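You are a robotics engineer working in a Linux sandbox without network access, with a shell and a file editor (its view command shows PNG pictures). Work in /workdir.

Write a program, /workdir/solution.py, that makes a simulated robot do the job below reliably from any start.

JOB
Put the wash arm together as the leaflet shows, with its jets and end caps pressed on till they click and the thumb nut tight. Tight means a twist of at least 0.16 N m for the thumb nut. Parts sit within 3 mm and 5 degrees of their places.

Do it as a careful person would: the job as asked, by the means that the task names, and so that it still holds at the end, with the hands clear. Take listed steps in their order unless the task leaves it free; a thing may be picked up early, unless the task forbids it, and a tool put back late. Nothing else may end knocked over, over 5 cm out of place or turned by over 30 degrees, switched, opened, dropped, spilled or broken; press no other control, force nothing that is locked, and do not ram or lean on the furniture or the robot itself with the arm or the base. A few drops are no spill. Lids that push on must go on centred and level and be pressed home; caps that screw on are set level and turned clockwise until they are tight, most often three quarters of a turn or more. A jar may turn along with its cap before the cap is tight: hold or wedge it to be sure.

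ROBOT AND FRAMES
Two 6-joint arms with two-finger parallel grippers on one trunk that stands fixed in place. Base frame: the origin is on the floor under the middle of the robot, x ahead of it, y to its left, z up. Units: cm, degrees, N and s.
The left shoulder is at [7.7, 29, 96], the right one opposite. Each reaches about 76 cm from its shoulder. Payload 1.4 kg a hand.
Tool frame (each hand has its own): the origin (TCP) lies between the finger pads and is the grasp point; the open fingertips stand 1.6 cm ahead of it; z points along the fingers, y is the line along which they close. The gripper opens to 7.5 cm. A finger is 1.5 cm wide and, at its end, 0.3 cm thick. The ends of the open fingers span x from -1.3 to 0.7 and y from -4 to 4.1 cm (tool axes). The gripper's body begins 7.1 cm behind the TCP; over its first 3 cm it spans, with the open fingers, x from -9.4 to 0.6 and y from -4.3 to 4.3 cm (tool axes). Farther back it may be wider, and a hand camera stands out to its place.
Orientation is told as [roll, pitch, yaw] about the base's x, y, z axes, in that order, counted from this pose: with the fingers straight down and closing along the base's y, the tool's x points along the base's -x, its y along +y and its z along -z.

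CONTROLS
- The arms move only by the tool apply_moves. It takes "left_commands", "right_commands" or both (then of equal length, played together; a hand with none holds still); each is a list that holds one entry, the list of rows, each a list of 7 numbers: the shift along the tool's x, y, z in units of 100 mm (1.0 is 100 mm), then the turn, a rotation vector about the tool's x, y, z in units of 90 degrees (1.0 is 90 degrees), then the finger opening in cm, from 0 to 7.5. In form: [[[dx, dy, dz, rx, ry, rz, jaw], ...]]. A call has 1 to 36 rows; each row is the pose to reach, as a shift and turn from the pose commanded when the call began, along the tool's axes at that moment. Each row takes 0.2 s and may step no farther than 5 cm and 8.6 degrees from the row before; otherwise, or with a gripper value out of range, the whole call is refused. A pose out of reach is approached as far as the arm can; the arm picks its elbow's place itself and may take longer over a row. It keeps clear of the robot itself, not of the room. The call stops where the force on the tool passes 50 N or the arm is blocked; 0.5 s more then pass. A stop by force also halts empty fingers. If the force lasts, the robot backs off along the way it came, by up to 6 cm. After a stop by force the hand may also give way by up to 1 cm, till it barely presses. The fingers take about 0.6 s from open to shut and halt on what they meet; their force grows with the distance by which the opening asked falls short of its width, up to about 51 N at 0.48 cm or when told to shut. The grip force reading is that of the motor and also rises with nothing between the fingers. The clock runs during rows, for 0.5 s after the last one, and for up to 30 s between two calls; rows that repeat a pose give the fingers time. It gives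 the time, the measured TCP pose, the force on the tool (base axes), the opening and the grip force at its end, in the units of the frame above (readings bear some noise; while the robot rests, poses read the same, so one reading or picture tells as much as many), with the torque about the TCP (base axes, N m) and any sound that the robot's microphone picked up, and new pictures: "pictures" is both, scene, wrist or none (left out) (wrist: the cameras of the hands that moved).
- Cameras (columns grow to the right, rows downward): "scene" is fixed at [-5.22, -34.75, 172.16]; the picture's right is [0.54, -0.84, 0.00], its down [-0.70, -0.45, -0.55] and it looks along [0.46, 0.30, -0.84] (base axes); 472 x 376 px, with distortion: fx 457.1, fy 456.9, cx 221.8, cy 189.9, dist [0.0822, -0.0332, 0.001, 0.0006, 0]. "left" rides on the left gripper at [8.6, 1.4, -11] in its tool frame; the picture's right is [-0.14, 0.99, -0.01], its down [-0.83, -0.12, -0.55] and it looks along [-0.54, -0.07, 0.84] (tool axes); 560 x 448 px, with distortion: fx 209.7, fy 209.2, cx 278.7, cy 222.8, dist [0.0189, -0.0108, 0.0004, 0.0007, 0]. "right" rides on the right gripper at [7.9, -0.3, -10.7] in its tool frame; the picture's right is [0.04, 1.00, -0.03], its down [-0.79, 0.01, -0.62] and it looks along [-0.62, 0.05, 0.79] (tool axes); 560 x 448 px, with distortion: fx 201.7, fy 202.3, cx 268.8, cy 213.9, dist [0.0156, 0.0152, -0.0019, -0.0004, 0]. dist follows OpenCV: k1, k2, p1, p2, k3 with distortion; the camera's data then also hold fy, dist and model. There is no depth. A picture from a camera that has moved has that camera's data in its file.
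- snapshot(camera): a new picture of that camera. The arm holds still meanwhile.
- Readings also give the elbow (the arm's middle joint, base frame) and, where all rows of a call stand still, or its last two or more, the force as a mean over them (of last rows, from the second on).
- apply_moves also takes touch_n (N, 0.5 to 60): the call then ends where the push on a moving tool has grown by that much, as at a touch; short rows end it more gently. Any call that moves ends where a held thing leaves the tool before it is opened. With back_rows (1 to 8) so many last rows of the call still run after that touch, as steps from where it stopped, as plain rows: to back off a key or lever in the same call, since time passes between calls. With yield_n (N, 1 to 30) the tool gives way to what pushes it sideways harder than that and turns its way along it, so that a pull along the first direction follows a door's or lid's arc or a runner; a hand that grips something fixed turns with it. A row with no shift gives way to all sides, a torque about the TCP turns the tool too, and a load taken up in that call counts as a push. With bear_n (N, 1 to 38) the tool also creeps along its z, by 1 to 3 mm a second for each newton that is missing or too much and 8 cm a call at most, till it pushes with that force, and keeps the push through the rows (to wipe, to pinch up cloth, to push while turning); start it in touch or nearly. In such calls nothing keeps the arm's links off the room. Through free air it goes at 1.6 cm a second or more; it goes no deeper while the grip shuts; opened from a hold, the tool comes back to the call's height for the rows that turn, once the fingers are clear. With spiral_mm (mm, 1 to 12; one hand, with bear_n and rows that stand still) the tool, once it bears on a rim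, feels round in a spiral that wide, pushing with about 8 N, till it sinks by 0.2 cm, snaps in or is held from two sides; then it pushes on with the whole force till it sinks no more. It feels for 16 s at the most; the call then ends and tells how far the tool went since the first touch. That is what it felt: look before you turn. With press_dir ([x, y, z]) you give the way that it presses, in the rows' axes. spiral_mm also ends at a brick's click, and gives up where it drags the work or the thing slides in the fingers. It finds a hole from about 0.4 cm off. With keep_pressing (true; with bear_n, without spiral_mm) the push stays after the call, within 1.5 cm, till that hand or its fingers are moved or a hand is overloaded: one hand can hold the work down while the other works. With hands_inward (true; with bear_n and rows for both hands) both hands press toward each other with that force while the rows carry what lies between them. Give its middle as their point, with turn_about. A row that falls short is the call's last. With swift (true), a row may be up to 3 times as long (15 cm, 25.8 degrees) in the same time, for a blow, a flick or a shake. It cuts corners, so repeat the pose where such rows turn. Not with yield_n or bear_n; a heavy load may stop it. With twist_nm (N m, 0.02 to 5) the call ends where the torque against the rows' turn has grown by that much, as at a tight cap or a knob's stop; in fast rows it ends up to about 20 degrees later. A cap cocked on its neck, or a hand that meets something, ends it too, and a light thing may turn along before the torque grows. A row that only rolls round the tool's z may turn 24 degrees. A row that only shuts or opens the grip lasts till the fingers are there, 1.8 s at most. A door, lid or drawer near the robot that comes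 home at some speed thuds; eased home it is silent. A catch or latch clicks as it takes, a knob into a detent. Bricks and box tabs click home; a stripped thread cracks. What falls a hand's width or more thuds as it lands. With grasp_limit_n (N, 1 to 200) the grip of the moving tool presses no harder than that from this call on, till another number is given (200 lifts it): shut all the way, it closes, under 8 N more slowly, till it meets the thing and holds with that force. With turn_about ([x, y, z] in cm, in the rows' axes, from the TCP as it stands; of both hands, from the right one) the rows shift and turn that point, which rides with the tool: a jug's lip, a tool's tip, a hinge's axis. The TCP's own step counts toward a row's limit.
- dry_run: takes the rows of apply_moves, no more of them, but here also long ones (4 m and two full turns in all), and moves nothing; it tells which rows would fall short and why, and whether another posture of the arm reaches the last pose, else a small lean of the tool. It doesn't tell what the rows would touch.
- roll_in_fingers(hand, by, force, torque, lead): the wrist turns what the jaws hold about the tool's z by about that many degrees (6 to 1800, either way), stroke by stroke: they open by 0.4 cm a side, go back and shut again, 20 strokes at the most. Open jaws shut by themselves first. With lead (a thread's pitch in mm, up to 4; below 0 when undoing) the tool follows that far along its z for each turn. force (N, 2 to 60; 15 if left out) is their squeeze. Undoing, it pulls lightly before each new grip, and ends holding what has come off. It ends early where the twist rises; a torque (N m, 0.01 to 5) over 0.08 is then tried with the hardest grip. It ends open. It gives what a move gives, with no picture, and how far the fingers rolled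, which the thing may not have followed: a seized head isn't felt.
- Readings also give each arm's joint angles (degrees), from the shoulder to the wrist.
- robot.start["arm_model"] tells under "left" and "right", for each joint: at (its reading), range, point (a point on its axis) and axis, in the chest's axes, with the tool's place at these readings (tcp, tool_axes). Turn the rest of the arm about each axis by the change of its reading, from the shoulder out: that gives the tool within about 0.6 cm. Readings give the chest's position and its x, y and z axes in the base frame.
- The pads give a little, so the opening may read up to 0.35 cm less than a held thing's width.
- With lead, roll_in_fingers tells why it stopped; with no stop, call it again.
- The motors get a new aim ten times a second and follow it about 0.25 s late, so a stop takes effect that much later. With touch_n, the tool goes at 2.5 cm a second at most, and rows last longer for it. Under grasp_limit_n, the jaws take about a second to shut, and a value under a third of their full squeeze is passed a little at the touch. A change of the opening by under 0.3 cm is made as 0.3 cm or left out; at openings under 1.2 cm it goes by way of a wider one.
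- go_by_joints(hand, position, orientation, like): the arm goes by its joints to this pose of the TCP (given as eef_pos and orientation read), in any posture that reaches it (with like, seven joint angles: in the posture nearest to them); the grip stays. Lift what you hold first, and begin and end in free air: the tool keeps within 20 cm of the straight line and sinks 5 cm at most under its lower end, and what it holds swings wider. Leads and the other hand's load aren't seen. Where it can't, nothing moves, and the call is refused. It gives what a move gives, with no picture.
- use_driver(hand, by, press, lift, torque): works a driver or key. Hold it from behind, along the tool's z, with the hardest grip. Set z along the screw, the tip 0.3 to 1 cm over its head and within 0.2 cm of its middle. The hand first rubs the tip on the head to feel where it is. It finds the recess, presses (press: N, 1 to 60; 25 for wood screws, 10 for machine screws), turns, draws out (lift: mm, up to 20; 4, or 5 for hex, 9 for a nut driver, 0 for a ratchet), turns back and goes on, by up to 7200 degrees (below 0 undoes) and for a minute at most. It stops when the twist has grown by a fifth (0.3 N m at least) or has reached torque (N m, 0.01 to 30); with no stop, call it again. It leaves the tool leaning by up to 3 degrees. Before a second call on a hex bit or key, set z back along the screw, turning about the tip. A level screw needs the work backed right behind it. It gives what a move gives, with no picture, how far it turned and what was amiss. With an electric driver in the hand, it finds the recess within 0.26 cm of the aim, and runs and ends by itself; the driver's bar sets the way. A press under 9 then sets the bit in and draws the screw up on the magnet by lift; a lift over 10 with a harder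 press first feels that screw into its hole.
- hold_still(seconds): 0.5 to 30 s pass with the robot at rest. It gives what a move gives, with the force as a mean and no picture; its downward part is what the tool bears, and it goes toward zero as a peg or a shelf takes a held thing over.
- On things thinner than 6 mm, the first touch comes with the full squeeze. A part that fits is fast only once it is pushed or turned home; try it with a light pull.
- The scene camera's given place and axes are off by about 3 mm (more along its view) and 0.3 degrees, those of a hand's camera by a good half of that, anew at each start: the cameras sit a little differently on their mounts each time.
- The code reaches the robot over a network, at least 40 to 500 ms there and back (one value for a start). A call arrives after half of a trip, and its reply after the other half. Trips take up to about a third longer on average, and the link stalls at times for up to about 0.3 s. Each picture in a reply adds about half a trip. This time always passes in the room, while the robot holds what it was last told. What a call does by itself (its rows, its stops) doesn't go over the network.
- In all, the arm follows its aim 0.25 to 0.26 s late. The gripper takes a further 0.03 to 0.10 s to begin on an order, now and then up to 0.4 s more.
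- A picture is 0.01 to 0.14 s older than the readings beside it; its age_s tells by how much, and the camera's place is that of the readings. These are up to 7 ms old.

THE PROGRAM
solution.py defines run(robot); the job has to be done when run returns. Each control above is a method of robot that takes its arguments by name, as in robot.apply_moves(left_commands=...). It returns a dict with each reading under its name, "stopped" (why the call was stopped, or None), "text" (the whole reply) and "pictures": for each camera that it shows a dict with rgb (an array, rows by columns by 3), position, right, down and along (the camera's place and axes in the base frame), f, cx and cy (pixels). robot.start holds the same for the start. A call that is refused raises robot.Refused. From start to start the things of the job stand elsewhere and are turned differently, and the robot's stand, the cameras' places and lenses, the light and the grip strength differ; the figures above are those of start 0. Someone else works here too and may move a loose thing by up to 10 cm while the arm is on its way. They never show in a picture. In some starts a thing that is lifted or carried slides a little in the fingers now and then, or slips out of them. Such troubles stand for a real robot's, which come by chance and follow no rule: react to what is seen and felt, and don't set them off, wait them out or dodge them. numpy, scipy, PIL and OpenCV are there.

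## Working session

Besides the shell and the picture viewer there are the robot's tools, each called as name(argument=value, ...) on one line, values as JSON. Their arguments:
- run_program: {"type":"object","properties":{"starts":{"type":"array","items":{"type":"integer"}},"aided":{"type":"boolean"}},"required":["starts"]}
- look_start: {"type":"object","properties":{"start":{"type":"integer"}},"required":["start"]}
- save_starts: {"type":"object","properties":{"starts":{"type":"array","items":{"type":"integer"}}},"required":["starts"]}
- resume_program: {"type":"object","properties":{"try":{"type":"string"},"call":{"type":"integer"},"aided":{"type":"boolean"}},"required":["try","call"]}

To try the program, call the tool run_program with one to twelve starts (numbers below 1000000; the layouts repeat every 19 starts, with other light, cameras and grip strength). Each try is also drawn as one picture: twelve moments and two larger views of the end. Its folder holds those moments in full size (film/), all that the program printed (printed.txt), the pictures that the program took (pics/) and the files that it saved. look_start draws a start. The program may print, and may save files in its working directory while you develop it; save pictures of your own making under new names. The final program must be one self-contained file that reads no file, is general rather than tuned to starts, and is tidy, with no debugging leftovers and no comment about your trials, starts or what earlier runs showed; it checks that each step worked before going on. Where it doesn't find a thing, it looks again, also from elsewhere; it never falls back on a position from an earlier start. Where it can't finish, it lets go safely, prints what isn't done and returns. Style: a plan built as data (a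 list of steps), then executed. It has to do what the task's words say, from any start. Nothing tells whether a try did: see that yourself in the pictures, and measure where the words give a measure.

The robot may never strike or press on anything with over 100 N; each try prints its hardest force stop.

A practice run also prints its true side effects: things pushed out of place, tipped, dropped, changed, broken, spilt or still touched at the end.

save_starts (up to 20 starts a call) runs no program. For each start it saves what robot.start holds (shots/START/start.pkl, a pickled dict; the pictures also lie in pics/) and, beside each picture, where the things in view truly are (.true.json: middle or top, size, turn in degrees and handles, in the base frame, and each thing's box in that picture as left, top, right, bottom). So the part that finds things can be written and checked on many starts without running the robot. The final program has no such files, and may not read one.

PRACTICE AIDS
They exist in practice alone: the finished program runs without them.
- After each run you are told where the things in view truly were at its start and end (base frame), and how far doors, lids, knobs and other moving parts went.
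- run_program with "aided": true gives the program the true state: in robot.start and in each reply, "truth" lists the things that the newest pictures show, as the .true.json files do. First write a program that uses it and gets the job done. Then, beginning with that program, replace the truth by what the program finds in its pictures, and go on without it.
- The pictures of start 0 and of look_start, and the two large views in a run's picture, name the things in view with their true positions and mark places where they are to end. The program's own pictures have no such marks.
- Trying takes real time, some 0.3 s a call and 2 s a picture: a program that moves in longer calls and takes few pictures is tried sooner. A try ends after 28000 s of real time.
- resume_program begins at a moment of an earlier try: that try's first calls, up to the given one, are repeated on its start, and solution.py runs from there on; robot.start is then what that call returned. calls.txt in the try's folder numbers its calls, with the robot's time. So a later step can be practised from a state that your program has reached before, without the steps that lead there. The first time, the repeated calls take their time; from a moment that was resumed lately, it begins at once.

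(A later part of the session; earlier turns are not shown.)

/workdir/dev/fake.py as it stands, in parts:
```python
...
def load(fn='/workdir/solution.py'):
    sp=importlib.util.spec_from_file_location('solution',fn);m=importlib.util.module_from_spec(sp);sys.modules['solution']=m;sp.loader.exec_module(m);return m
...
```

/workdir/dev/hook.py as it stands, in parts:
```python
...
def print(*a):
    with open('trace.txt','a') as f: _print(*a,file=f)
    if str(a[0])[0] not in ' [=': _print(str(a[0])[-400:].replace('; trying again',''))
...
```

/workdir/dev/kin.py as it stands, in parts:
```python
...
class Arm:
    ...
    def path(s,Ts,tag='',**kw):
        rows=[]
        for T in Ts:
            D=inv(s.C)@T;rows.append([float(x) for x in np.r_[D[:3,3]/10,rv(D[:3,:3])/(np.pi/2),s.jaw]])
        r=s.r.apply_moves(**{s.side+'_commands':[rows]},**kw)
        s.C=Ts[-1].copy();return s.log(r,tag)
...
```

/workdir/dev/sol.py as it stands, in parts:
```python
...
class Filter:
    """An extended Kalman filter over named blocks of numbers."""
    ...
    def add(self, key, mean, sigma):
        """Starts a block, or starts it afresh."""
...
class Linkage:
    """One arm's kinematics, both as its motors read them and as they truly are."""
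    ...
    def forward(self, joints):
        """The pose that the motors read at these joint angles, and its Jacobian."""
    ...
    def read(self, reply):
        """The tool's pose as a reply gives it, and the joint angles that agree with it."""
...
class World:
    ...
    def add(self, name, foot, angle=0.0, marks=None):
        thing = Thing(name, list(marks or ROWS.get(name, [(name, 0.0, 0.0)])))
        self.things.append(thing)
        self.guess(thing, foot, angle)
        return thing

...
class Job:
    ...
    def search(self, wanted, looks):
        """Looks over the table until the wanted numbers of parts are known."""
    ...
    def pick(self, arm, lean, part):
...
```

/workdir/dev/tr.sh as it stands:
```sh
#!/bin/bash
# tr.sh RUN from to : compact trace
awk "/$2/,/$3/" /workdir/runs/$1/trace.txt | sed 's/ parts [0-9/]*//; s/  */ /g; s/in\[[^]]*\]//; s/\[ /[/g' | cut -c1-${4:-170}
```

View /workdir/v/a.png

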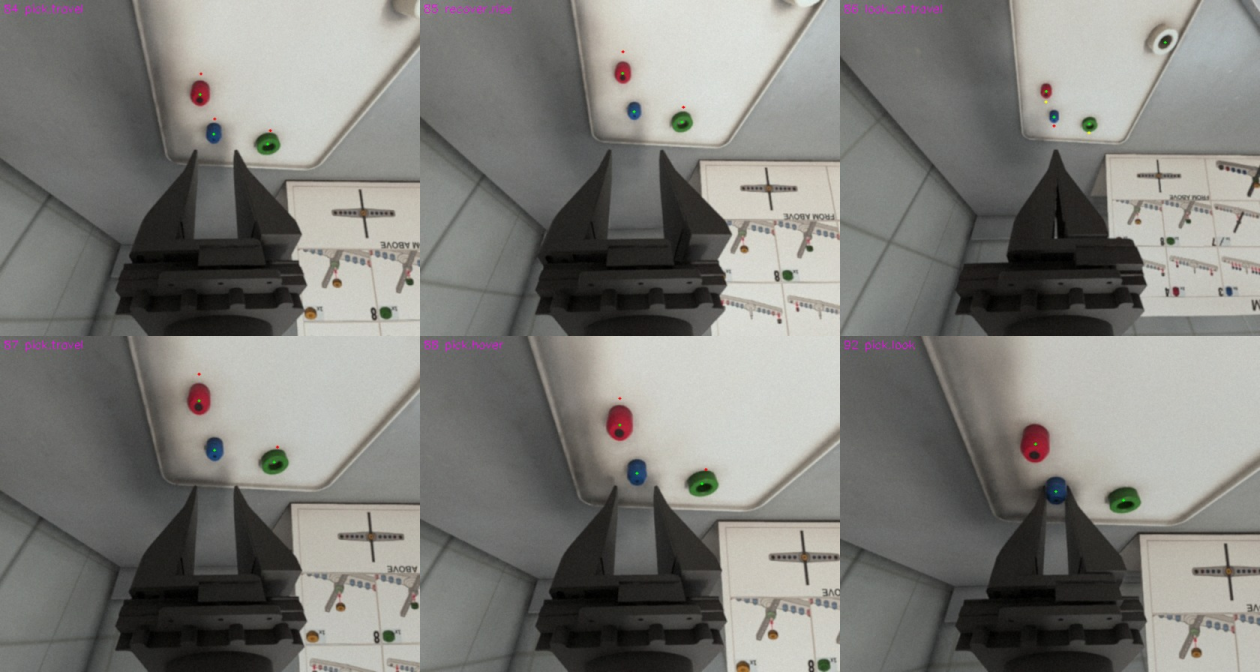

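```bash
cd /workdir && python3 - <<'E'
import pickle,sys,re;sys.path.insert(0,'dev')
from sol import *
np.set_printoptions(suppress=True,precision=2,linewidth=200)
st,L=pickle.load(open('/workdir/runs/021_start12/log.pkl','rb'))
F=Filter();F.add('table',74,[1]);K=Linkage('right',st,F)
for i in list(range(157,162))+list(range(176,192)):
    n,k,r=L[i]
    if 'right_eef_pos' not in r: continue
    T,q=K.read(r);q0=np.radians(r['right_joint angles'])[K.JOINTS]
    print(i+1,T[:3,3],np.degrees(q0),'fk-read',K.forward(q0)[0][:3,3]-T[:3,3],r['right_force'],r['right_moment'][1],r['chest position'],r['pictures'] and r['pictures']['right'].get('age_s'))
E
```

```text
158 [ 53.13 -14.92  82.66] [18.4 46.2 75.  38.1 92.2  0.8] fk-read [ 0.01 -0.    0.02] [-2.2, -0.7, 0.4] -0.03 [-0.0, 0.0, 96.0] 0.022
159 [ 53.14 -15.2   79.46] [17.9 49.9 75.9 34.8 91.4 -0.1] fk-read [-0.01 -0.01 -0.06] [-1.4, -0.3, 0.4] -0.01 [-0.0, 0.0, 96.0] 0.038
160 [ 53.4  -15.01  77.79] [18.1 51.7 76.7 31.6 91.5  0. ] fk-read [-0.    0.05 -0.04] [-3.7, -0.9, -0.2] -0.01 [-0.0, 0.0, 96.0] 0.037
161 [ 53.52 -15.06  77.92] [18.  51.6 76.4 31.8 91.5  0. ] fk-read [0.02 0.05 0.04] [-1.2, -0.6, 0.7] -0.03 [-0.0, 0.0, 96.0] {}
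177 [43.39  5.29 81.32] [ 43.3  55.4  60.6  49.7 100.6  45.3] fk-read [-0.   -0.03 -0.02] [-0.4, -0.7, -0.1] -0.01 [-0.0, 0.0, 96.0] 0.047
178 [ 60.23 -22.78  82.84] [ 8.2 61.8 45.6 52.1 92.1 -0.1] fk-read [ 0.02 -0.02 -0.02] [-3.9, -0.2, 0.7] -0.02 [-0.0, 0.0, 96.0] 0.032
179 [ 60.44 -22.75  83.11] [ 8.2 62.  44.6 52.6 92.  -0.1] fk-read [-0.    0.    0.01] [4.4, 1.0, -0.4] 0.0 [-0.0, 0.0, 96.0] {}
180 [ 60.47 -22.73  83.07] [ 8.2 62.  44.6 52.5 92.  -0.1] fk-read [ 0.01 -0.01  0.05] [0.7, -0.2, -0.8] 0.01 [-0.0, 0.0, 96.0] {}
181 [ 60.42 -22.75  83.07] [ 8.2 62.  44.6 52.6 92.  -0.1] fk-read [0.02 0.   0.05] [1.5, 0.6, -0.7] 0.0 [-0.0, 0.0, 96.0] {}
182 [ 60.44 -22.72  87.21] [ 8.2 62.3 34.9 61.9 91.8 -0.3] fk-read [-0.04  0.01 -0.08] [-1.9, -0.8, 0.0] -0.01 [-0.0, 0.0, 96.0] 0.045
183 [ 53.66 -23.67  92.66] [ 8.2 38.5 65.2 55.6 92.  -0.1] fk-read [-0.04 -0.06 -0.01] [2.7, -0.3, 0.1] 0.01 [-0.0, 0.0, 96.0] 0.043
184 [ 62.65 -22.5   83.07] [ 8.1 65.  39.8 50.7 91.7 -0.5] fk-read [-0.05  0.02 -0.07] [-3.8, -0.8, 0.1] -0.03 [-0.0, 0.0, 96.0] 0.05
185 [ 62.45 -22.63  80.08] [ 7.9 65.2 46.2 44.2 91.6 -0.5] fk-read [-0.04 -0.05 -0.07] [1.8, -0.6, 0.0] 0.0 [-0.0, 0.0, 96.0] 0.022
186 [ 62.48 -22.5   78.48] [ 8.1 66.  48.2 41.1 91.6 -0.5] fk-read [-0.02  0.03  0.01] [-2.3, -0.2, 0.6] -0.01 [-0.0, 0.0, 96.0] 0.025
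187 [ 62.4  -22.56  78.18] [ 8.  65.7 49.6 39.9 91.7 -0.3] fk-read [-0.03 -0.04 -0.03] [-1.4, -1.0, -0.4] -0.06 [-0.0, 0.0, 96.0] 0.037
188 [ 62.04 -22.6   78.16] [ 8.  65.4 50.1 40.4 91.6 -0.5] fk-read [-0.03 -0.03 -0.04] [-1.5, -0.8, 0.0] -0.01 [-0.0, 0.0, 96.0] 0.043
189 [ 62.11 -22.55  78.14] [ 8.  65.4 50.3 40.  91.3 -0.5] fk-read [-0.05  0.01 -0.09] [-1.0, 0.3, 2.7] 0.1 [-0.01, 0.0, 96.0] {}
191 [ 61.77 -22.49  81.05] [ 8.1 63.9 46.1 46.6 91.2 -0.7] fk-read [0.01 0.03 0.01] [-1.0, -0.2, -1.5] -0.02 [-0.0, 0.0, 96.0] {}
192 [42.65  2.43 89.25] [ 42.4  39.5  71.5  49.7 103.2  45.3] fk-read [-0.01  0.01 -0.03] [-1.7, -1.6, -0.4] -0.01 [-0.0, 0.0, 96.0] 0.034
```

```bash
cd /workdir && cat > dev/s2.py <<'E'
import re,glob,sys,pickle,numpy as np
np.set_printoptions(suppress=True,precision=1,linewidth=200)
for d in sorted(glob.glob(f'/workdir/runs/{sys.argv[1]}_*')):
    st,L=pickle.load(open(d+'/log.pkl','rb'));o=[]
    for l in open(d+'/trace.txt'):
        if '] pick ' in l: lean=int(l.split()[4])
        m=re.search(r'c(\d+) (\w) pick.look pad\[(.*?)\].*? off\[(.*?)\]',l)
        if m:
            c=int(m[1]);s={'l':'left','r':'right'}[m[2]];p=np.array(m[3].split(),float)-np.array(m[4].split(),float);r=L[c-2][2];q=r[s+'_joint angles']
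            T=np.array([t['centre'] for t in L[c-1][2]['truth'] if 'tray' not in t['name']])[:,:2]-p[:2];e=T[np.hypot(*T.T).argmin()]
            ro=r[s+'_orientation']
            if q[3]<58 or np.hypot(*e)>.8: o.append(f"{s[0]} e{q[3]:.0f} dl{-ro[1]-lean:.0f} {e}")
    print(d[-7:],' | '.join(o))
E
python3 dev/s2.py 021; python3 dev/s2.py 018;python3 dev/s2.py 020
```

```text
start10 l e54 dl2 [ 0. -0.] | l e46 dl2 [0.  0.1]
start12 r e50 dl6 [-2.3 -0.4]
start13 l e46 dl2 [0.1 0. ] | l e47 dl2 [0.  0.3]
start15 r e53 dl1 [ 0. -0.] | r e43 dl2 [ 0.4 -0. ] | l e54 dl-3 [ 0.3 -0.1]
start16 l e55 dl3 [0.1 0.1] | r e50 dl0 [ 0.1 -0. ] | r e51 dl1 [0.1 0.1] | r e51 dl1 [0.2 0.1]
start17 l e56 dl4 [0.1 0.1]
start18 
_start4 l e43 dl1 [0.2 0. ] | l e49 dl1 [ 0.3 -0. ] | l e58 dl1 [ 0.2 -0.1] | l e56 dl1 [ 0.2 -0. ] | l e54 dl1 [0.3 0. ]
_start5 l e46 dl4 [0.1 0.2] | r e58 dl-0 [0.2 0.2]
_start6 l e56 dl-0 [0.2 0.1] | l e50 dl-1 [0.2 0.2] | l e49 dl-0 [0.2 0.1] | r e58 dl-4 [0.3 0.1] | r e58 dl-5 [0.4 0.2] | l e55 dl-0 [0.4 0.1] | l e46 dl-1 [0.4 0.2]
_start7 
_start9 l e54 dl-3 [ 0.  -0.2] | l e56 dl-3 [ 0.  -0.2] | l e46 dl-2 [ 0.  -0.2] | r e49 dl-3 [ 0.  -0.2] | r e45 dl-3 [ 0.  -0.2] | r e56 dl-3 [ 0.1 -0.1] | l e52 dl-3 [ 0.1 -0.2] | r e47 dl-3 [ 0.1 -0.2]
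_start1 l e45 dl2 [0.3 0.3] | l e44 dl1 [0.3 0.3] | r e54 dl0 [0.3 0.4] | l e53 dl1 [0.2 0.3] | r e56 dl1 [0.1 0.3]
start11 r e52 dl-5 [0.2 0.3]
_start2 l e55 dl-1 [0.1 0.1] | l e53 dl-1 [-0.1  0.2]
_start3 l e54 dl-0 [ 0. -0.] | r e56 dl-1 [-0.  -0.1] | l e58 dl-0 [-0.  -0.1] | r e50 dl-1 [ 0.  -0.1] | r e55 dl-1 [ 0.  -0.1]
_start4 
_start5 l e49 dl4 [0.3 0.1]
_start6 l e55 dl-1 [0.2 0.1] | l e51 dl-1 [0.2 0.1]
_start8 l e43 dl-2 [ 0.2 -0.1]Traceback (most recent call last):
  File "/workdir/dev/s2.py", line 9, in <module>
    c=int(m[1]);s={'l':'left','r':'right'}[m[2]];p=np.array(m[3].split(),float)-np.array(m[4].split(),float);r=L[c-2][2];q=r[s+'_joint angles']
                                                                                                               ~^^^^^
IndexError: list index out of range
```

```bash
cd /workdir && dev/tr.sh 021_start5 "STEP 15" "END" 260 | grep -v "look_at\|take_hold" | sed 's/rinse.*thumb/N/; s/off\[.*//' | head -64 | tr '\n' '|' | sed 's/| twist \([-0-9.]*\) w [0-9.]*/ \1/g' | tr '|' '\n'; dev/tr.sh 021_start6 "STEP 15" "tighten.travel" | grep -v "look_at" | sed 's/rinse.*//'; python3 - <<'E'
import pickle
st,L=pickle.load(open('/workdir/runs/021_start5/log.pkl','rb'))
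for i,(n,k,r) in enumerate(L):
    if 'out of reach' in r['text'] or r['stopped']:
        t=r['text'];print(i+1,t[t.find('out of reach'):][:150] if 'out of' in t else '',r['left_moment'],r['left_width'],r['left_joint angles'],r['right_joint angles'])
E
```

```text
=== STEP 15 thumb nut@0.0 call 575 t 1369 scale 1.082
[575 1369s] tighten thumb nut@0.0
[575 1369s] hold_down R
 #255 c577 r hold_down.travel pad[58.63 3.16 13.48] w0.00 wash 5/0 N 1/0 z7.91 
 #256 c578 r hold_down.travel pad[58.77 3.22 9.76] w0.00 wash 5/0 N 0/0 z7.91 
 #257 c579 r set_finger_on.hover pad[58.64 2.86 5.46] w0.00 wash 5/0 N 0/0 z7.90 
 #258 c580 r set_finger_on.hover pad[58.76 2.95 5.07] w0.00 wash 5/0 N 0/0 z7.90 
 #259 c584 r hold_down.bear pad[58.47 2.86 4.23] w0.00 wash 5/0 N 0/0 z7.90 
 #260 c585 l tighten.travel pad[50.01 17.23 13.28] w6.02 wash 9/1 N 1/0 z7.89  0.0 0.06 0.08 0.02 0.02 0.08 0.06 0.06 0.04 0.05 0.06 0.06 0.06
 STOP stopped in row 34 (left hand): the held thing left the tool; the commanded pose is now the measured one call 705
thumb nut: stopped in row 34 (left hand): the held thing left the tool; the commanded pose is now the measured one
[705 1800s] recover
 #275 c709 r recover.rise pad[63.28 4.87 32.57] w0.99 wash 0/0 N 0/0 z7.11 
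 #276 c714 l recover.rise pad[49.7 17.92 12.45] w0.99 wash 0/3 N 0/1 z7.11 
[714 1818s] tighten thumb nut@0.0
[714 1818s] hold_down R
 #277 c718 r hold_down.travel pad[60.31 3.78 21.85] w0.00 wash 0/0 N 0/0 z7.11 
 #278 c719 r hold_down.travel pad[61.24 4.33 17.83] w0.00 wash 0/0 N 0/0 z7.11 
 #279 c720 r set_finger_on.hover pad[61.56 4.62 14.45] w0.00 wash 0/0 N 0/0 z7.11 
 #280 c721 r set_finger_on.hover pad[61.79 4.83 13.36] w0.00 wash 0/0 N 0/0 z7.11 
 #281 c727 r hold_down.bear pad[60.01 4.2 7.77] w0.00 wash 1/3 N 0/0 z7.12 
thumb nut: the fingers slid off the end cap
[727 1848s] recover
 #282 c731 r recover.rise pad[62.79 5.53 34.75] w0.99 wash 0/0 N 0/0 z7.12 
[731 1857s] forget
[731 1857s] survey
 STOP None call 740
thumb nut: the right hand fell short
[740 1886s] recover
 #289 c745 r recover.rise pad[21.45 -28.27 25.99] w0.99 wash 0/0 N 0/0 z7.16 
[745 1896s] tighten thumb nut@0.0
[745 1896s] hold_down R
 #290 c748 r hold_down.travel pad[58.08 1.4 13.36] w0.00 wash 5/0 N 1/0 z7.15 
 #291 c749 r hold_down.travel pad[58.39 1.16 9.92] w0.00 wash 5/0 N 0/0 z7.14 
 #292 c750 r set_finger_on.hover pad[57.99 0.66 5.03] w0.00 wash 5/0 N 0/0 z7.15 
 #293 c751 r set_finger_on.hover pad[57.99 0.8 4.34] w0.00 wash 5/0 N 0/0 z7.15 
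 #294 c755 r hold_down.bear pad[58.07 0.74 4.05] w0.00 wash 4/0 N 0/0 z7.15 
 #295 c756 l tighten.travel pad[49.48 14.88 12.64] w6.05 wash 10/0 N 1/0 z7.12 
 STOP stopped in row 29 (left hand): the held thing left the tool; the commanded pose is now the measured one call 759
thumb nut: stopped in row 29 (left hand): the held thing left the tool; the commanded pose is now the measured one
[759 1939s] recover
 #297 c763 r recover.rise pad[63.52 2.91 32.6 ] w0.99 wash 0/0 N 0/0 z7.13 
 #298 c768 l recover.rise pad[49.67 14.99 12.53] w0.99 wash 2/0 N 0/1 z7.12 
[768 1958s] tighten thumb nut@0.0
[768 1958s] hold_down R
 #299 c772 r hold_down.travel pad[60.27 1.6 22.14] w0.00 wash 0/0 N 0/0 z7.12 
 #300 c773 r hold_down.travel pad[61.29 2.1 18.08] w0.00 wash 0/0 N 0/0 z7.12 
 #301 c774 r set_finger_on.hover pad[61.6 2.34 13.79] w0.00 wash 0/0 N 0/0 z7.12 
 #302 c775 r set_finger_on.hover pad[61.83 2.57 12.86] w0.00 wash 0/0 N 0/0 z7.12 
 #303 c781 r hold_down.bear pad[60.14 1.02 6.08] w0.00 wash 1/1 N 0/0 z7.12 
thumb nut: the fingers slid off the end cap
=== STEP 15 thumb nut@0.0 call 426 t 969 scale 0.952
[426 969s] tighten thumb nut@0.0
[426 969s] hold_down R
 #190 c428 r hold_down.travel pad[53.85 15.38 12.23] w0.00 wash 2/8 thumb 0/0 z7.98 off[7.84 -12.1 3.49] 
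 #191 c429 r hold_down.travel pad[54.01 15.41 9.21] w0.00 wash 2/4 thumb 0/0 z7.98 off[7.96 -12.03 0.47] 
 #192 c430 r set_finger_on.hover pad[54.31 14.66 5.37] w0.00 wash 0/1 thumb 0/0 z7.98 off[8.27 -12.77 -3.37] 
 #193 c431 r set_finger_on.hover pad[54.21 14.86 4.22] w0.00 wash 0/0 thumb 0/0 z7.98 off[8.16 -12.58 -4.52] 
 #194 c437 r hold_down.bear pad[53.6 13.85 2.35] w0.00 wash 0/0 thumb 0/0 z7.98 off[7.55 -13.59 -6.39] 
thumb nut: the fingers slid off the end cap
[437 997s] recover
 #195 c441 r recover.rise pad[54.02 13.87 5.68] w1.01 wash 0/2 thumb 0/0 z7.98 off[7.98 -13.57 -3.06] 
[441 1006s] tighten thumb nut@0.0
[441 1006s] hold_down R
 #196 c442 r hold_down.travel pad[54.74 14.99 12.2 ] w0.00 wash 2/8 thumb 0/0 z7.98 off[8.8 -12.32 3.46] 
 #197 c443 r hold_down.travel pad[54.3 14.83 8.14] w0.00 wash 2/3 thumb 0/0 z7.98 off[8.35 -12.36 -0.6 ] 
 #198 c444 r set_finger_on.hover pad[54.16 14.58 5.02] w0.00 wash 0/1 thumb 0/0 z7.98 off[8.2 -12.61 -3.72] 
 #199 c445 r set_finger_on.hover pad[54.2 14.66 4.57] w0.00 wash 0/0 thumb 0/0 z7.98 off[8.24 -12.53 -4.17] 
 #200 c449 r hold_down.bear pad[53.4 14.01 2.21] w0.00 wash 0/0 thumb 0/0 z7.98 off[7.44 -13.17 -6.53] 
thumb nut: the fingers slid off the end cap
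[449 1024s] recover
 #201 c453 r recover.rise pad[53.88 13.75 5.16] w1.01 wash 0/1 thumb 0/0 z7.98 off[7.93 -13.44 -3.58] 
[453 1033s] forget
[453 1033s] survey
[463 1065s] tighten thumb nut@0.0
[463 1065s] hold_down R
 #210 c464 r hold_down.travel pad[54.42 15.23 11.84] w0.00 wash 6/4 thumb 0/0 z7.99 off[8.47 -12.35 3.14] 
 #211 c465 r hold_down.travel pad[54.44 15.28 8.86] w0.00 wash 5/0 thumb 0/0 z7.97 off[8.44 -12.39 0.15] 
 #212 c466 r set_finger_on.hover pad[53.79 15.35 5.44] w0.00 wash 1/0 thumb 0/0 z7.97 off[7.77 -12.33 -3.27] 
 #213 c467 r set_finger_on.hover pad[54.06 15.28 4.43] w0.00 wash 0/0 thumb 0/0 z7.97 off[8.04 -12.39 -4.28] 
 #214 c471 r hold_down.bear pad[54.06 14.82 3.52] w0.00 wash 0/0 thumb 0/0 z7.97 off[8.04 -12.86 -5.19] 
 #215 c472 l tighten.travel pad[45.64 27.75 11.84] w5.60 wash 9/0 thumb 1/0 z7.93 off[-0.44 0.06 3.17] 
705  [0.04, 0.02, -0.01] 0.0 [14.8, 42.2, 0.0, 78.2, 51.3, 80.5, -68.9] [31.2, 64.6, 0.0, 55.0, 22.5, 88.5, 0.2]
740 out of reach, approached as far as the arm can: row 1 (row 1: the arm would meet the robot's body; short by 0.7 cm and 3.0 degrees)
right joints allow [0.01, 0.01, 0.04] 0.0 [-25.6, -16.4, 0.0, 121.7, 71.5, 90.5, -0.8] [3.2, -26.5, 0.0, 134.8, 58.0, 84.1, -1.6]
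759  [0.0, 0.01, 0.01] 0.0 [17.6, 43.6, 0.0, 75.7, 51.2, 82.0, -55.9] [29.7, 60.4, 0.0, 63.5, 17.6, 89.5, 0.8]
794 out of reach, approached as far as the arm can: row 1 (row 1: the arm would meet the robot's body; short by 0.6 cm and 3.0 degrees)
right joints allow [-0.05, -0.02, 0.01] 0.0 [-25.5, -16.5, 0.0, 121.4, 71.9, 90.7, -0.9] [-2.4, -27.0, 0.0, 134.8, 58.1, 83.1, -2.1]
814  [0.01, -0.03, 0.0] 0.0 [19.5, 47.0, 0.0, 69.3, 50.1, 84.6, -41.7] [27.4, 59.0, 0.0, 66.2, 16.8, 89.5, 0.7]
```

```bash
cd /workdir && wc -l src/*.py && cat src/8_job.py
```

```text
  154 src/1_head.py
  126 src/2_filter.py
  244 src/3_view.py
   84 src/4_model.py
  333 src/5_world.py
  221 src/6_arm.py
   58 src/7_plan.py
  571 src/8_job.py
 1791 total
# ---------------------------------------------------------------- the job

@dataclass(frozen=True)
class Step:
    """One step of the leaflet; one that brings a new part tells where along and above the wash arm it goes."""
    part: str
    means: str
    along: float = 0.0
    height: float = None


PLAN = [
    *(Step("wash jet", "click_on", along, DECK) for along in (4.8, 7.4, 10.0, -4.8, -7.4, -10.0)),
    *(Step("wide jet", "click_on", along, DECK) for along in (12.6, -12.6)),
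    *(Step("end cap", "click_on", along, DECK) for along in (15.6, -15.6)),
    Step("bearing sleeve", "slide_on", 0.0, HUB_TOP),
    Step("rinse arm", "slide_on", 0.0, 4.4),
    Step("thrust ring", "slide_on", 0.0, 5.9),
    Step("rinse arm", "straighten"),
    Step("thumb nut", "start_on", 0.0, SPINDLE_TOP),
    Step("thumb nut", "tighten"),
    Step("rinse arm", "straighten"),
]
TIGHT = 0.16        # N m
MOST_TURNS = 14
ATTEMPTS = 7
MISHAPS = (Trouble, ValueError, LookupError)
RIM = (0.0, 0.7)    # ahead of and beside a mouth, like the places where it is felt for
FEELERS = [RIM, (0, 0), (0, 0), RIM, (-0.2, 0), (0.2, 0), RIM, (0, -0.2), (0, 0.2)]
FIRST_LOOKS = [(36, 18), (44, 12), (47, 26), (38, 2), (50, 8), (36, -6), (44, -4), (32, 10)]
LOOKS = [(-14, 26), (-3, 30), (-10, 14), (-13, 36), (-23, 27), (4, 22), (2, 6), (-12, 3)]     # from the hub, on either side


class Job:
    """Carries out the steps of the plan."""

    def __init__(self, robot):
        self.robot, self.world = robot, World(robot.start)
        self.arms = self.left, self.right = [Arm(robot, side, self.world) for side in ("left", "right")]
        self.working, self.steps, self.doubts = set(self.arms), list(PLAN), []
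        self.choice, self.failures, self.turned = (), Counter(), 0.0
        for arm in self.arms:
            self.world.look(arm, robot.start["pictures"][arm.side])

    @property
    def wash_arm(self):
        return self.world.wash_arm

    def seat(self, step, height=None):
        return self.world.point(self.wash_arm, step.along, step.height if height is None else height)

    def width_of(self, name):
        return 2 * SHAPES[name].radius * self.world.scale

    # ------------------------------------------------------------ looking

    def resting_pose(self, arm):
        """Where an arm is drawn back on its own side, clear of the work and of the other arm."""
        outward = np.sign(arm.links.base[1])
        room = self.world.point(self.wash_arm)[1] * outward + 15 if self.wash_arm else -6
        azimuth = outward * np.arcsin(np.clip(room / 22, -0.3, 0.42))
        return stance(arm.links.base + 16 * direction(azimuth) + 22 * UP, azimuth, 0)

    def park(self, arm):
        arm.travel(self.resting_pose(arm))
        self.working.discard(arm)

    def other(self, arm):
        return self.left if arm is self.right else self.right

    def nearer(self, point):
        return min(self.arms, key=lambda arm: length(point - arm.links.base))

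    def use(self, arm):
        for other in self.working - {arm}:
            self.park(other)
        self.working = {arm}

    def look_at(self, arm, spot):
        self.use(arm)
        offset = np.r_[spot[:2], 0] - arm.links.base
        reach, azimuth = np.clip(length(offset), 28, 48), bearing(offset)
        arm.jaw = 0.0
        arm.travel(stance(arm.links.base + reach * direction(azimuth) + 17 * UP, azimuth, 16 * DEG), look=True)

    def wanted(self):
        return Counter(step.part for step in self.steps if step.height)

    def count(self, name):
        return sum(thing.trust > 1.2 for thing in self.world.loose(name))

    def look_beside(self, arm, ahead, aside):
        self.look_at(arm, self.world.point(self.wash_arm) + [ahead, aside * np.sign(arm.links.base[1]), 0])

    def search(self, wanted, looks):
        """Looks over the table until the wanted numbers of parts are known."""
        while self.world.falls:
            spot = self.world.falls.pop()
            arm = self.nearer(spot)
            self.look_at(arm, spot - 6 * direction(arm.azimuth(spot)))
        for arm in sorted(self.arms, key=lambda arm: arm not in self.working):
            for look in looks:
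                if any(self.count(name) < number for name, number in wanted.items()):
                    self.look_beside(arm, *look)

    def forget(self):
        self.world.forget()
        for arm in self.arms:
            arm.links.forget()

    def survey(self):
        """Maps the table and gauges both arms by it, anew if the pictures don't agree."""
        for again in range(3):
            if again:
                self.forget()
            for spot in FIRST_LOOKS * 2:
                if not self.world.found:
                    self.look_at(self.left if spot[1] > 0 else self.right, spot)
            if not self.world.found:
                raise Trouble("the wash arm was not found")
            for arm, looks in (self.left, [(0, 0)] + LOOKS[:3]), (self.right, LOOKS[:3]):
                for look in looks:
                    self.look_beside(arm, *look)
            if not self.world.surprised:
                break
        self.search(self.wanted(), LOOKS[3:])

    # ------------------------------------------------------------ fetching

    def to_part(self, arm, part, lean):
        headings = None
        if part.name == "rinse arm":
            headings = self.world.angle(part) + np.array([-15, 0, 15, 165, 180, 195]) * DEG
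        point = self.world.point(part, 0, GRASP_HEIGHTS[part.name])
        resting = apply(self.resting_pose(self.other(arm)), [-4.4, 0, 0])
        posts = np.vstack([self.world.posts(part), np.r_[resting[:2], 40, 8]])
        return approach(arm, point, lean, self.width_of(part.name) + JAW_ROOM, posts, headings)

    def to_seat(self, arm, step, lean):
        point, posts = self.seat(step, step.height + GRASP_HEIGHTS[step.part]), self.world.posts()
        posts = posts[length(posts[:, :2] - point[:2]) > 0.5]
        return approach(arm, point, lean, self.width_of(step.part) + 0.6, posts,
                        facing=self.world.angle(self.wash_arm) - np.pi / 2)

    def fetch(self, step):
        """Picks up a part for a step, by way of the table and the other hand if that is easier."""
        steepest = LEANS[0 if step.along else 2]
        for relays in range(3):
            self.search({step.part: 1}, LOOKS)
            ways = [(arm, lean) for arm in self.arms for lean in LEANS]
            taking = {(arm, lean, part): self.to_part(arm, part, lean).cost + ((lean - LEANS[0]) / (14 * DEG)) ** 2
                      + self.failures[arm, lean] + 2 * self.failures[arm, part]
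                      for arm, lean in ways for part in self.world.loose(step.part) if part.trust > 1.2}
            fitting = {(arm, lean): self.to_seat(arm, step, lean).cost + (max(lean - steepest, 0) / (9 * DEG)) ** 2
                       for arm, lean in ways}
            by_relay = min(taking.values(), default=np.inf) + min(fitting.values()) + 2.5
            if by_relay == np.inf:
                raise Trouble(f"no {step.part} was found within reach")
            arm, lean, part = min(taking, key=lambda way: taking[way] + fitting[way[:2]])
            direct = taking[arm, lean, part] + fitting[arm, lean]
            if direct < by_relay + 5 * relays or step.part == "rinse arm":
                self.pick(arm, lean, part)
                return arm, self.to_seat(arm, step, lean).heading
            arm, lean, part = min(taking, key=taking.get)
            self.pick(arm, lean, part)
            self.hand_over(arm, lean, *min(fitting, key=fitting.get))
        raise Trouble(f"no hand can bring the {step.part} to its place")

    def pick(self, arm, lean, part):
        world, width = self.world, self.width_of(part.name)
        self.use(arm)
        self.choice, heading = ((arm, lean), (arm, part)), self.to_part(arm, part, lean).heading

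        def grasp_point():
            if part in world.things and len(part.missed) > len(part.seen):
                world.lose(part)
            if part not in world.things:
                raise Trouble(f"the {part.name} isn't where it was")
            return world.point(part, 0, GRASP_HEIGHTS[part.name])

        arm.jaw = width + JAW_ROOM
        expected = world.point(part, 0, GRASP_HEIGHTS[part.name])
        arm.travel(stance(expected + 4.5 * UP, heading, lean), look=True)
        if length((grasp_point() - arm.pad())[:2]) > 1.2:
            heading = self.to_part(arm, part, lean).heading
            arm.travel(stance(grasp_point() + 4.5 * UP, heading, lean), look=True)
        arm.hover(stance(grasp_point() + 2.0 * UP, heading, lean))
        for _ in range(3):
            arm.hover(stance(grasp_point(), heading, lean))
            if length(grasp_point() - arm.pad()) < 0.2:
                break
        world.state.loosen(part, [0.15, 0.15, 0, 0.02])
        arm.grip(0)
        world.state.observe(lambda: apply(inverse(arm.tool()), world.point(part, 0, GRASP_HEIGHTS[part.name]))[1],
                            arm.links.keys + [part], 0.0, 0.03)
        arm.look()
        if abs(arm.width + 0.11 - width) > 0.3 or part not in world.things:
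            raise Trouble(f"the fingers didn't close on the {part.name}")
        world.attach(part, arm)
        arm.rise(4.0)

    def hand_over(self, arm, lean, taker, takers_lean):
        """Stands the held part on a bare spot of the table that the taker reaches well."""
        world, part, hub = self.world, arm.load, self.world.point(self.wash_arm)
        spots = [hub + [ahead, aside, 0] for ahead in range(-13, 0, 2) for aside in range(-16, 17, 2)]
        spots = [spot for spot in spots if min(world.gap(t, spot) for t in world.things if t is not part) > 4.5]

        def remoteness(spot):
            stretch = sum(max(length(spot - hand.links.base) - 38 - slant / (2.3 * DEG), 0) ** 2 / 50
                          for hand, slant in ((arm, lean), (taker, takers_lean)))
            return stretch + length(spot - hub) / 30 + max(STAND + 13 - spot[0], 0) ** 2 / 2

        spot = min(spots, key=remoteness)
        view = arm.travel(world.carrying(part, spot + 6 * UP, arm.azimuth(spot)), look=True)
        spot = min(spots, key=lambda spot: remoteness(spot) + view.roughness(spot))
        arm.travel(world.carrying(part, spot + 2.5 * UP, arm.azimuth(spot)))
        arm.hover(world.carrying(part, spot + 0.5 * UP, arm.azimuth(spot)))
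        arm.lower(world.point(part), world.point(part)[2] + 0.4)
        world.detach(part)
        world.state.loosen(part, [0.1, 0.1, 0.3, 0])
        part.level = 0.0
        world.state.observe(lambda: world.state[part][2], [part], part.level, 0.02)
        arm.release(self.width_of(part.name) + 2 * JAW_ROOM)
        arm.rise(4.5, look=True)

    # ------------------------------------------------------------ fitting

    def shake_up(self, arm, angle=0.6 * DEG):
        """Allows for a push having moved the wash arm and bent the robot's arm a little."""
        self.world.state.loosen(self.wash_arm, [0.12, 0.12, 0, angle])
        self.world.state.loosen((arm.side, "field"), [0.06] * 3 + [0.1 * DEG] * 3)

    def line_up(self, arm, heading, mouth):
        """Holds the part just over a point, so that the shoulder alone brings it down on it."""
        world, part = self.world, arm.load
        looked = True
        for tries in range(20):
            foot = world.point(part)
            arc = arm.swing(foot)
            gap = foot[2] - mouth()[2]
            miss = mouth() - foot + arc / arc[2] * gap
            if not 0.2 < gap < 0.9 or length(miss) > 0.5:
                looked = arm.hover(world.carrying(part, mouth() + arc / arc[2] * 0.55, heading()))
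            elif length(miss) > 0.05 + 0.005 * tries:
                looked = arm.nudge(foot, miss)
            elif looked:
                break
            else:
                looked = arm.look()
        return world.point(part)[2] - mouth()[2]

    def carry_to(self, arm, heading, mouth):
        """Brings the held part over a point of the wash arm, and follows that if it has been moved."""
        world, wash_arm = self.world, self.wash_arm
        for height in (0, 0, 5, 0, 9, 0):
            spot = (world.point(wash_arm) - [height, 0, 0] if height else mouth()) * [1, 1, 0]
            above = spot + UP * (SPINDLE_TOP * world.scale + 2 + height)
            arm.travel(world.carrying(arm.load, above, heading()), look=True)
            in_sight = len(wash_arm.seen) >= max(3, 2 * len(wash_arm.missed))
            if in_sight and length((spot - mouth())[:2]) < 1.5:
                return arm.travel(world.carrying(arm.load, mouth() + 2 * UP, heading()))
        raise Trouble("the wash arm isn't where it was")

    def touch_down(self, arm, heading, mouth):
        """Sets the held part on a point with a light push; gives how far below the point it got."""
        gap = self.line_up(arm, heading, mouth)
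        arm.lower(self.world.point(arm.load), gap + 0.6)
        self.shake_up(arm)
        arm.bear(5, look=True)
        return (mouth() - self.world.point(arm.load))[2]

    def gauge(self, arm, mouth):
        """Learns where the part sits in the fingers from its resting at a mouth's height, and lifts it."""
        world, part = self.world, arm.load
        world.state.loosen(part, [0.3, 0.3, 0.3, 0])
        arm.look()
        world.state.observe(lambda: (world.point(part) - mouth())[2], arm.links.keys + [part, "scale"], 0.0, 0.03)
        self.shake_up(arm)
        arm.rise(1.2)

    def set_on(self, arm, heading, mouth, depth):
        """Brings the held part into a mouth, where it should sink by a depth, and feels around if it doesn't."""
        self.carry_to(arm, lambda: heading, mouth)
        drift = np.zeros(3)
        for feeler in [feeler for feeler in FEELERS if feeler != RIM or depth < 0.5]:
            offset = turn(UP * heading)[:, :2] @ feeler
            arm.snapped = False
            sunk = self.touch_down(arm, lambda: heading, lambda: mouth() + offset - drift)
            if arm.snapped or sunk > 0.55 * depth and feeler != RIM:
                return
            drift[:2] = np.clip(drift + 0.6 * (self.world.point(arm.load) - mouth() - offset), -0.3, 0.3)[:2]
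            self.gauge(arm, mouth)
        raise Trouble(f"the {arm.load.name} doesn't find its seat")

    def click_on(self, step):
        arm, heading = self.fetch(step)
        bare = next(mark for mark in self.wash_arm.marks if mark[1] == step.along)
        self.set_on(arm, heading, lambda: self.seat(step, NIPPLE_TOP), 0.28 if step.part == "end cap" else 0.7)
        for force in (14, 21, 28):
            if not arm.snapped:
                arm.bear(force)
        self.leave(step, arm)
        for force in (36, 46, 46):
            if not arm.snapped:
                self.press_home(step, arm, force)
        if not arm.snapped:
            self.look_at(arm, self.seat(step))
            if (step.part, step.along, step.height) in self.wash_arm.missed:
                self.world.mark(bare)
                raise Trouble(f"the {step.part} didn't stay on")
            self.doubts.append(f"no click was heard from one {step.part}")

    def leave(self, step, arm):
        """Lets go of a fitted part."""
        self.world.fit(arm.load, step.along, step.height)
        self.shake_up(arm)
        arm.release(self.width_of(step.part) + (0.6 if step.along else JAW_ROOM))
        arm.rise(2.5 if step.along else self.seat(step, SPINDLE_TOP)[2] + 2.5 - arm.pad()[2], look=True)

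    def set_finger_on(self, step, arm):
        """Sets the shut fingertips on the top of a fitted part."""
        rotation = arm.tool()[:3, :3]

        def above(height):
            top = self.seat(step, step.height + SHAPES[step.part].height)
            return pose(rotation, top + height * UP - rotation @ FINGERTIP)

        arm.hover(above(1.6))
        arm.hover(above(0.7))
        for _ in range(3):
            tip = apply(arm.tool(), FINGERTIP)
            arc, miss = arm.swing(tip), apply(above(0.15), FINGERTIP) - tip
            gap = -miss[2]
            miss += arc / arc[2] * gap
            if length(miss) < 0.1:
                break
            arm.nudge(tip, miss)
        arm.lower(tip, gap + 0.2)
        arm.bear(5)
        self.shake_up(arm)

    def press_home(self, step, arm, force):
        """Presses on a part's top till it clicks."""
        arm.grip(0)
        self.set_finger_on(step, arm)
        for share in (0.55, 0.8, 1.0):
            if not arm.snapped:
                arm.bear(share * force)
        arm.release(0)
        arm.rise(2.0, look=True)

    def slide_on(self, step):
        arm, heading = self.fetch(step)
        world, part = self.world, arm.load

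        def mouth():
            return self.seat(step, SPINDLE_TOP)

        def crosswise():
            askew = wrap(world.angle(self.wash_arm) + np.pi / 2 - world.angle(part), np.pi)
            return heading_of(arm.tool()) + askew if step.part == "rinse arm" else heading

        self.carry_to(arm, crosswise, mouth)
        for _ in range(5):
            gap = self.line_up(arm, crosswise, mouth)
            arm.lower(world.point(part), gap + 0.4)
            for height in (SHAFT_TOP + 0.4, SHAFT_TOP - 1.0, step.height - 0.2):
                self.shake_up(arm)
                arm.settle(world.carrying(part, self.seat(step, height), crosswise()), rows=8)
                if world.point(part)[2] > self.seat(step, max(height, step.height))[2] + 0.6:
                    break
            else:
                break
            arm.rise(mouth()[2] + 1.5 - world.point(part)[2], look=True)
        else:
            raise Trouble(f"the {step.part} doesn't go down the spindle")
        arm.bear(6, look=True)
        self.leave(step, arm)

    def straighten(self, step):
        """Checks that the rinse arm lies crosswise; if not, shuts the jaws on the line where it should lie."""
        world, rinse_arm = self.world, self.world.mounted(step.part)
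        arm = self.nearer(world.point(rinse_arm))
        self.use(arm)
        for _ in range(9):
            askew, sure = self.skew(arm, rinse_arm)
            if sure and abs(askew) < 2.5 * DEG:
                return
            change = np.clip(-askew, -12 * DEG, 12 * DEG)
            heading = arm.azimuth(world.point(rinse_arm))
            heading += wrap(world.angle(rinse_arm) + change - heading, np.pi)
            for move, height in (arm.travel, 4.0), (arm.hover, 2.0), (arm.hover, 0.0), (arm.hover, 0.0):
                tube = world.point(rinse_arm, 0, GRASP_HEIGHTS[step.part]) - direction(heading) * 10.2 * world.scale
                move(stance(tube + height * UP, heading, LEANS[0]))
            arm.grip(0, grasp_limit_n=10)
            met = arm.width > 0.6
            world.state.shift(rinse_arm, [0, 0, 0, change], [0, 0, 0, 2 * DEG])
            arm.grip(7.5, grasp_limit_n=200)
            arm.rise(4.0)
            if met and change == -askew:
                return
        raise Trouble("the rinse arm doesn't stay crosswise")

    def skew(self, arm, rinse_arm):
        """Looks how far the rinse arm is from crosswise, and tells whether it showed plainly."""
        hub, arm.jaw = self.world.point(self.wash_arm), 7.5
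        for aside, doubt in np.radians([(0, 4), (30, 10), (-30, 30)]):
            heading = arm.azimuth(hub) + aside
            self.world.state.loosen(rinse_arm, [0, 0, 0, doubt])
            arm.travel(stance(hub - 7 * direction(heading) + 14 * UP, heading, LEANS[0]), look=True)
            sure = len(rinse_arm.seen) >= max(3, len(rinse_arm.missed))
            if sure:
                break
        return wrap(self.world.state[rinse_arm][3] - np.pi / 2, np.pi), sure

    # ------------------------------------------------------------ the nut

    def start_on(self, step):
        arm, heading = self.fetch(step)
        self.set_on(arm, heading, lambda: self.seat(step), 0.45)
        self.leave(replace(step, height=self.world.point(arm.load)[2] / self.world.scale), arm)

    def hold_down(self, arm):
        """Leaves a hand pressing on an end cap, so that the wash arm can't turn along; tells whether it could."""
        caps = [step for step in PLAN if step.part == "end cap"]
        posts = np.vstack([self.world.posts(), np.r_[self.world.point(self.wash_arm)[:2], 40, 10.5]])
        ways = {(cap, lean): approach(arm, self.seat(cap, DECK + 2.7), lean, 0, posts)
                for cap in caps for lean in [*LEANS, 50 * DEG]}
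        cap, lean = min(ways, key=lambda way: ways[way].cost + ((way[1] - LEANS[1]) / (18 * DEG)) ** 2)
        if ways[cap, lean].cost == np.inf:
            return False
        self.use(arm)
        arm.jaw = 0.0
        for height in (10, 6):
            arm.travel(stance(self.seat(cap, DECK + height), ways[cap, lean].heading, lean), look=True)
        self.set_finger_on(cap, arm)
        arm.bear(12, look=True)
        if length(apply(arm.tool(), FINGERTIP) - self.seat(cap, DECK + SHAPES[cap.part].height)) > 1.1:
            raise Trouble("the fingers slid off the end cap")
        return True

    def sweep(self, arm, lean, point):
        """The headings, in clockwise order, that an arm takes with ease round a point."""
        other = self.other(arm)
        hand, others = gripper_points(arm, 6), cKDTree(apply(other.tool(), gripper_points(other, 0)))

        def easy(heading):
            tool = stance(point, heading, lean)
            return others.query(apply(tool, hand))[0].min() > 3 and arm.posture(tool, least_bend=40) is not None

        headings = arm.azimuth(point) + np.arange(85, -86, -10) * DEG
        return max((list(run) for fits, run in itertools.groupby(headings, easy) if fits), key=len, default=[])

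    def take_hold(self, arm, part, lean, heading):
        """Shuts the fingers on a part that sits on the spindle, without pushing it aside."""
        def middle():
            return self.world.point(part, 0, GRASP_HEIGHTS[part.name])

        for _ in range(4):
            self.shake_up(arm)
            arm.hover(stance(middle(), heading, lean))
            if length(middle() - arm.pad()) < 0.3:
                break
        for _ in range(3):
            if length((middle() - arm.pad())[:2]) > 0.08:
                arm.nudge(arm.pad(), middle() - arm.pad())
        arm.grip(0, grasp_limit_n=35)
        if abs(arm.width + 0.11 - self.width_of(part.name)) > 0.35:
            raise Trouble(f"the fingers didn't close on the {part.name}")

    def tighten(self, step):
        """Runs the nut down stroke by stroke while the other hand holds the wash arm."""
        world, nut = self.world, self.world.mounted(step.part)

        def middle():
            return world.point(nut, 0, GRASP_HEIGHTS[nut.name])

        arm = self.nearer(middle())
        held = self.hold_down(self.other(arm))
        self.working.add(arm)
        if not held:
            self.use(arm)
        lean = max(LEANS, key=lambda lean: len(self.sweep(arm, lean, middle())) - lean / (5 * DEG))
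        self.choice, spare = ("sweep",), self.failures["sweep"]
        arm.jaw = opening = self.width_of(nut.name) + 2 * JAW_ROOM
        arm.travel(stance(middle() + 3 * UP, self.sweep(arm, lean, middle())[spare], lean), look=True)
        tight, most = False, self.turned + MOST_TURNS * 2 * np.pi
        while not tight and self.turned < most:
            headings = self.sweep(arm, lean, middle())
            headings = headings[spare:len(headings) - spare]
            stroke = headings[0] - headings[-1]
            back = [heading for heading in headings[::-1] if wrap(heading - heading_of(arm.tool())) > 15 * DEG]
            arm.play([arm.nearest(stance(middle(), heading, lean)) - arm.droop for heading in back])
            self.take_hold(arm, nut, lean, headings[0])
            arm.wind(middle(), stroke, 6 if self.turned < 4 * np.pi else 3)
            self.turned += stroke
            sinking = min(PITCH * stroke / (2 * np.pi), world.state[nut][2] - SHAFT_TOP * world.scale)
            world.state.shift(nut, [0, 0, -sinking, 0], [0, 0, 0.03, 0])
            tight = arm.twist() > 0.1 and self.nip_up(arm, 3 if held else 14)
            arm.release(opening)
        self.shake_up(arm, 8 * DEG)
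        arm.rise(4.0, look=True)
        if held:
            self.other(arm).release(0)
            self.other(arm).rise(4.0)
        if not tight:
            raise Trouble("the thumb nut doesn't get tight")
        if world.state[nut][2] > SHAFT_TOP * world.scale + 0.35:
            self.doubts.append("the thumb nut is tight but seems not to be right down")

    def nip_up(self, arm, force):
        """Twists the nut harder by degrees; tells whether it stood a twist that makes it tight."""
        arm.grip(0, grasp_limit_n=200)
        twists = []
        for twist in (0.35, 0.42, 0.49, 0.56, 0.63, 0.7):
            arm.bear(force, twist)
            twists.append(arm.twist())
            if sum(twist > TIGHT + 0.13 for twist in twists) >= 2:
                return True
        return np.median(twists) > TIGHT + 0.07

    # ------------------------------------------------------------ the whole

    def recover(self):
        """Gets the working hands free and clear after a mishap."""
        for arm in self.working:
            with suppress(*MISHAPS):
                if not arm.in_step:
                    arm.back_off()
            with suppress(*MISHAPS):
                if arm.load is None:
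                    arm.release(max(arm.jaw, arm.width + 1))
            with suppress(*MISHAPS):
                arm.rise(4.0, look=True)
            with suppress(*MISHAPS):
                if arm.load:
                    self.hand_over(arm, LEANS[2], arm, LEANS[0])

    def do(self, step):
        """Carries out a step, another way if it fails, and mapping the table anew if it fails again."""
        self.world.sought = set(self.wanted())
        self.failures.clear()
        for attempt in range(ATTEMPTS):
            try:
                self.choice = ()
                if attempt % 3 == 2:
                    self.forget()
                if not self.world.found:
                    self.survey()
                return getattr(self, step.means)(step)
            except MISHAPS as mishap:
                print(f"{step.part}: {mishap}")
                self.failures.update(self.choice)
                self.recover()
        raise Trouble(f"gave up on the {step.part}")


def run(robot):
    job = Job(robot)
    try:
        while job.steps:
            job.do(job.steps[0])
            job.steps.pop(0)
    except Trouble as trouble:
        undone = ", ".join(f"{step.means.replace('_', ' ')} {step.part}" for step in job.steps)
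        print(f"Stopped: {trouble}. Not done: {undone}.")
    for doubt in job.doubts:
        print(f"Not sure: {doubt}.")
    for arm in list(job.working):
        with suppress(*MISHAPS):
            job.park(arm)
```

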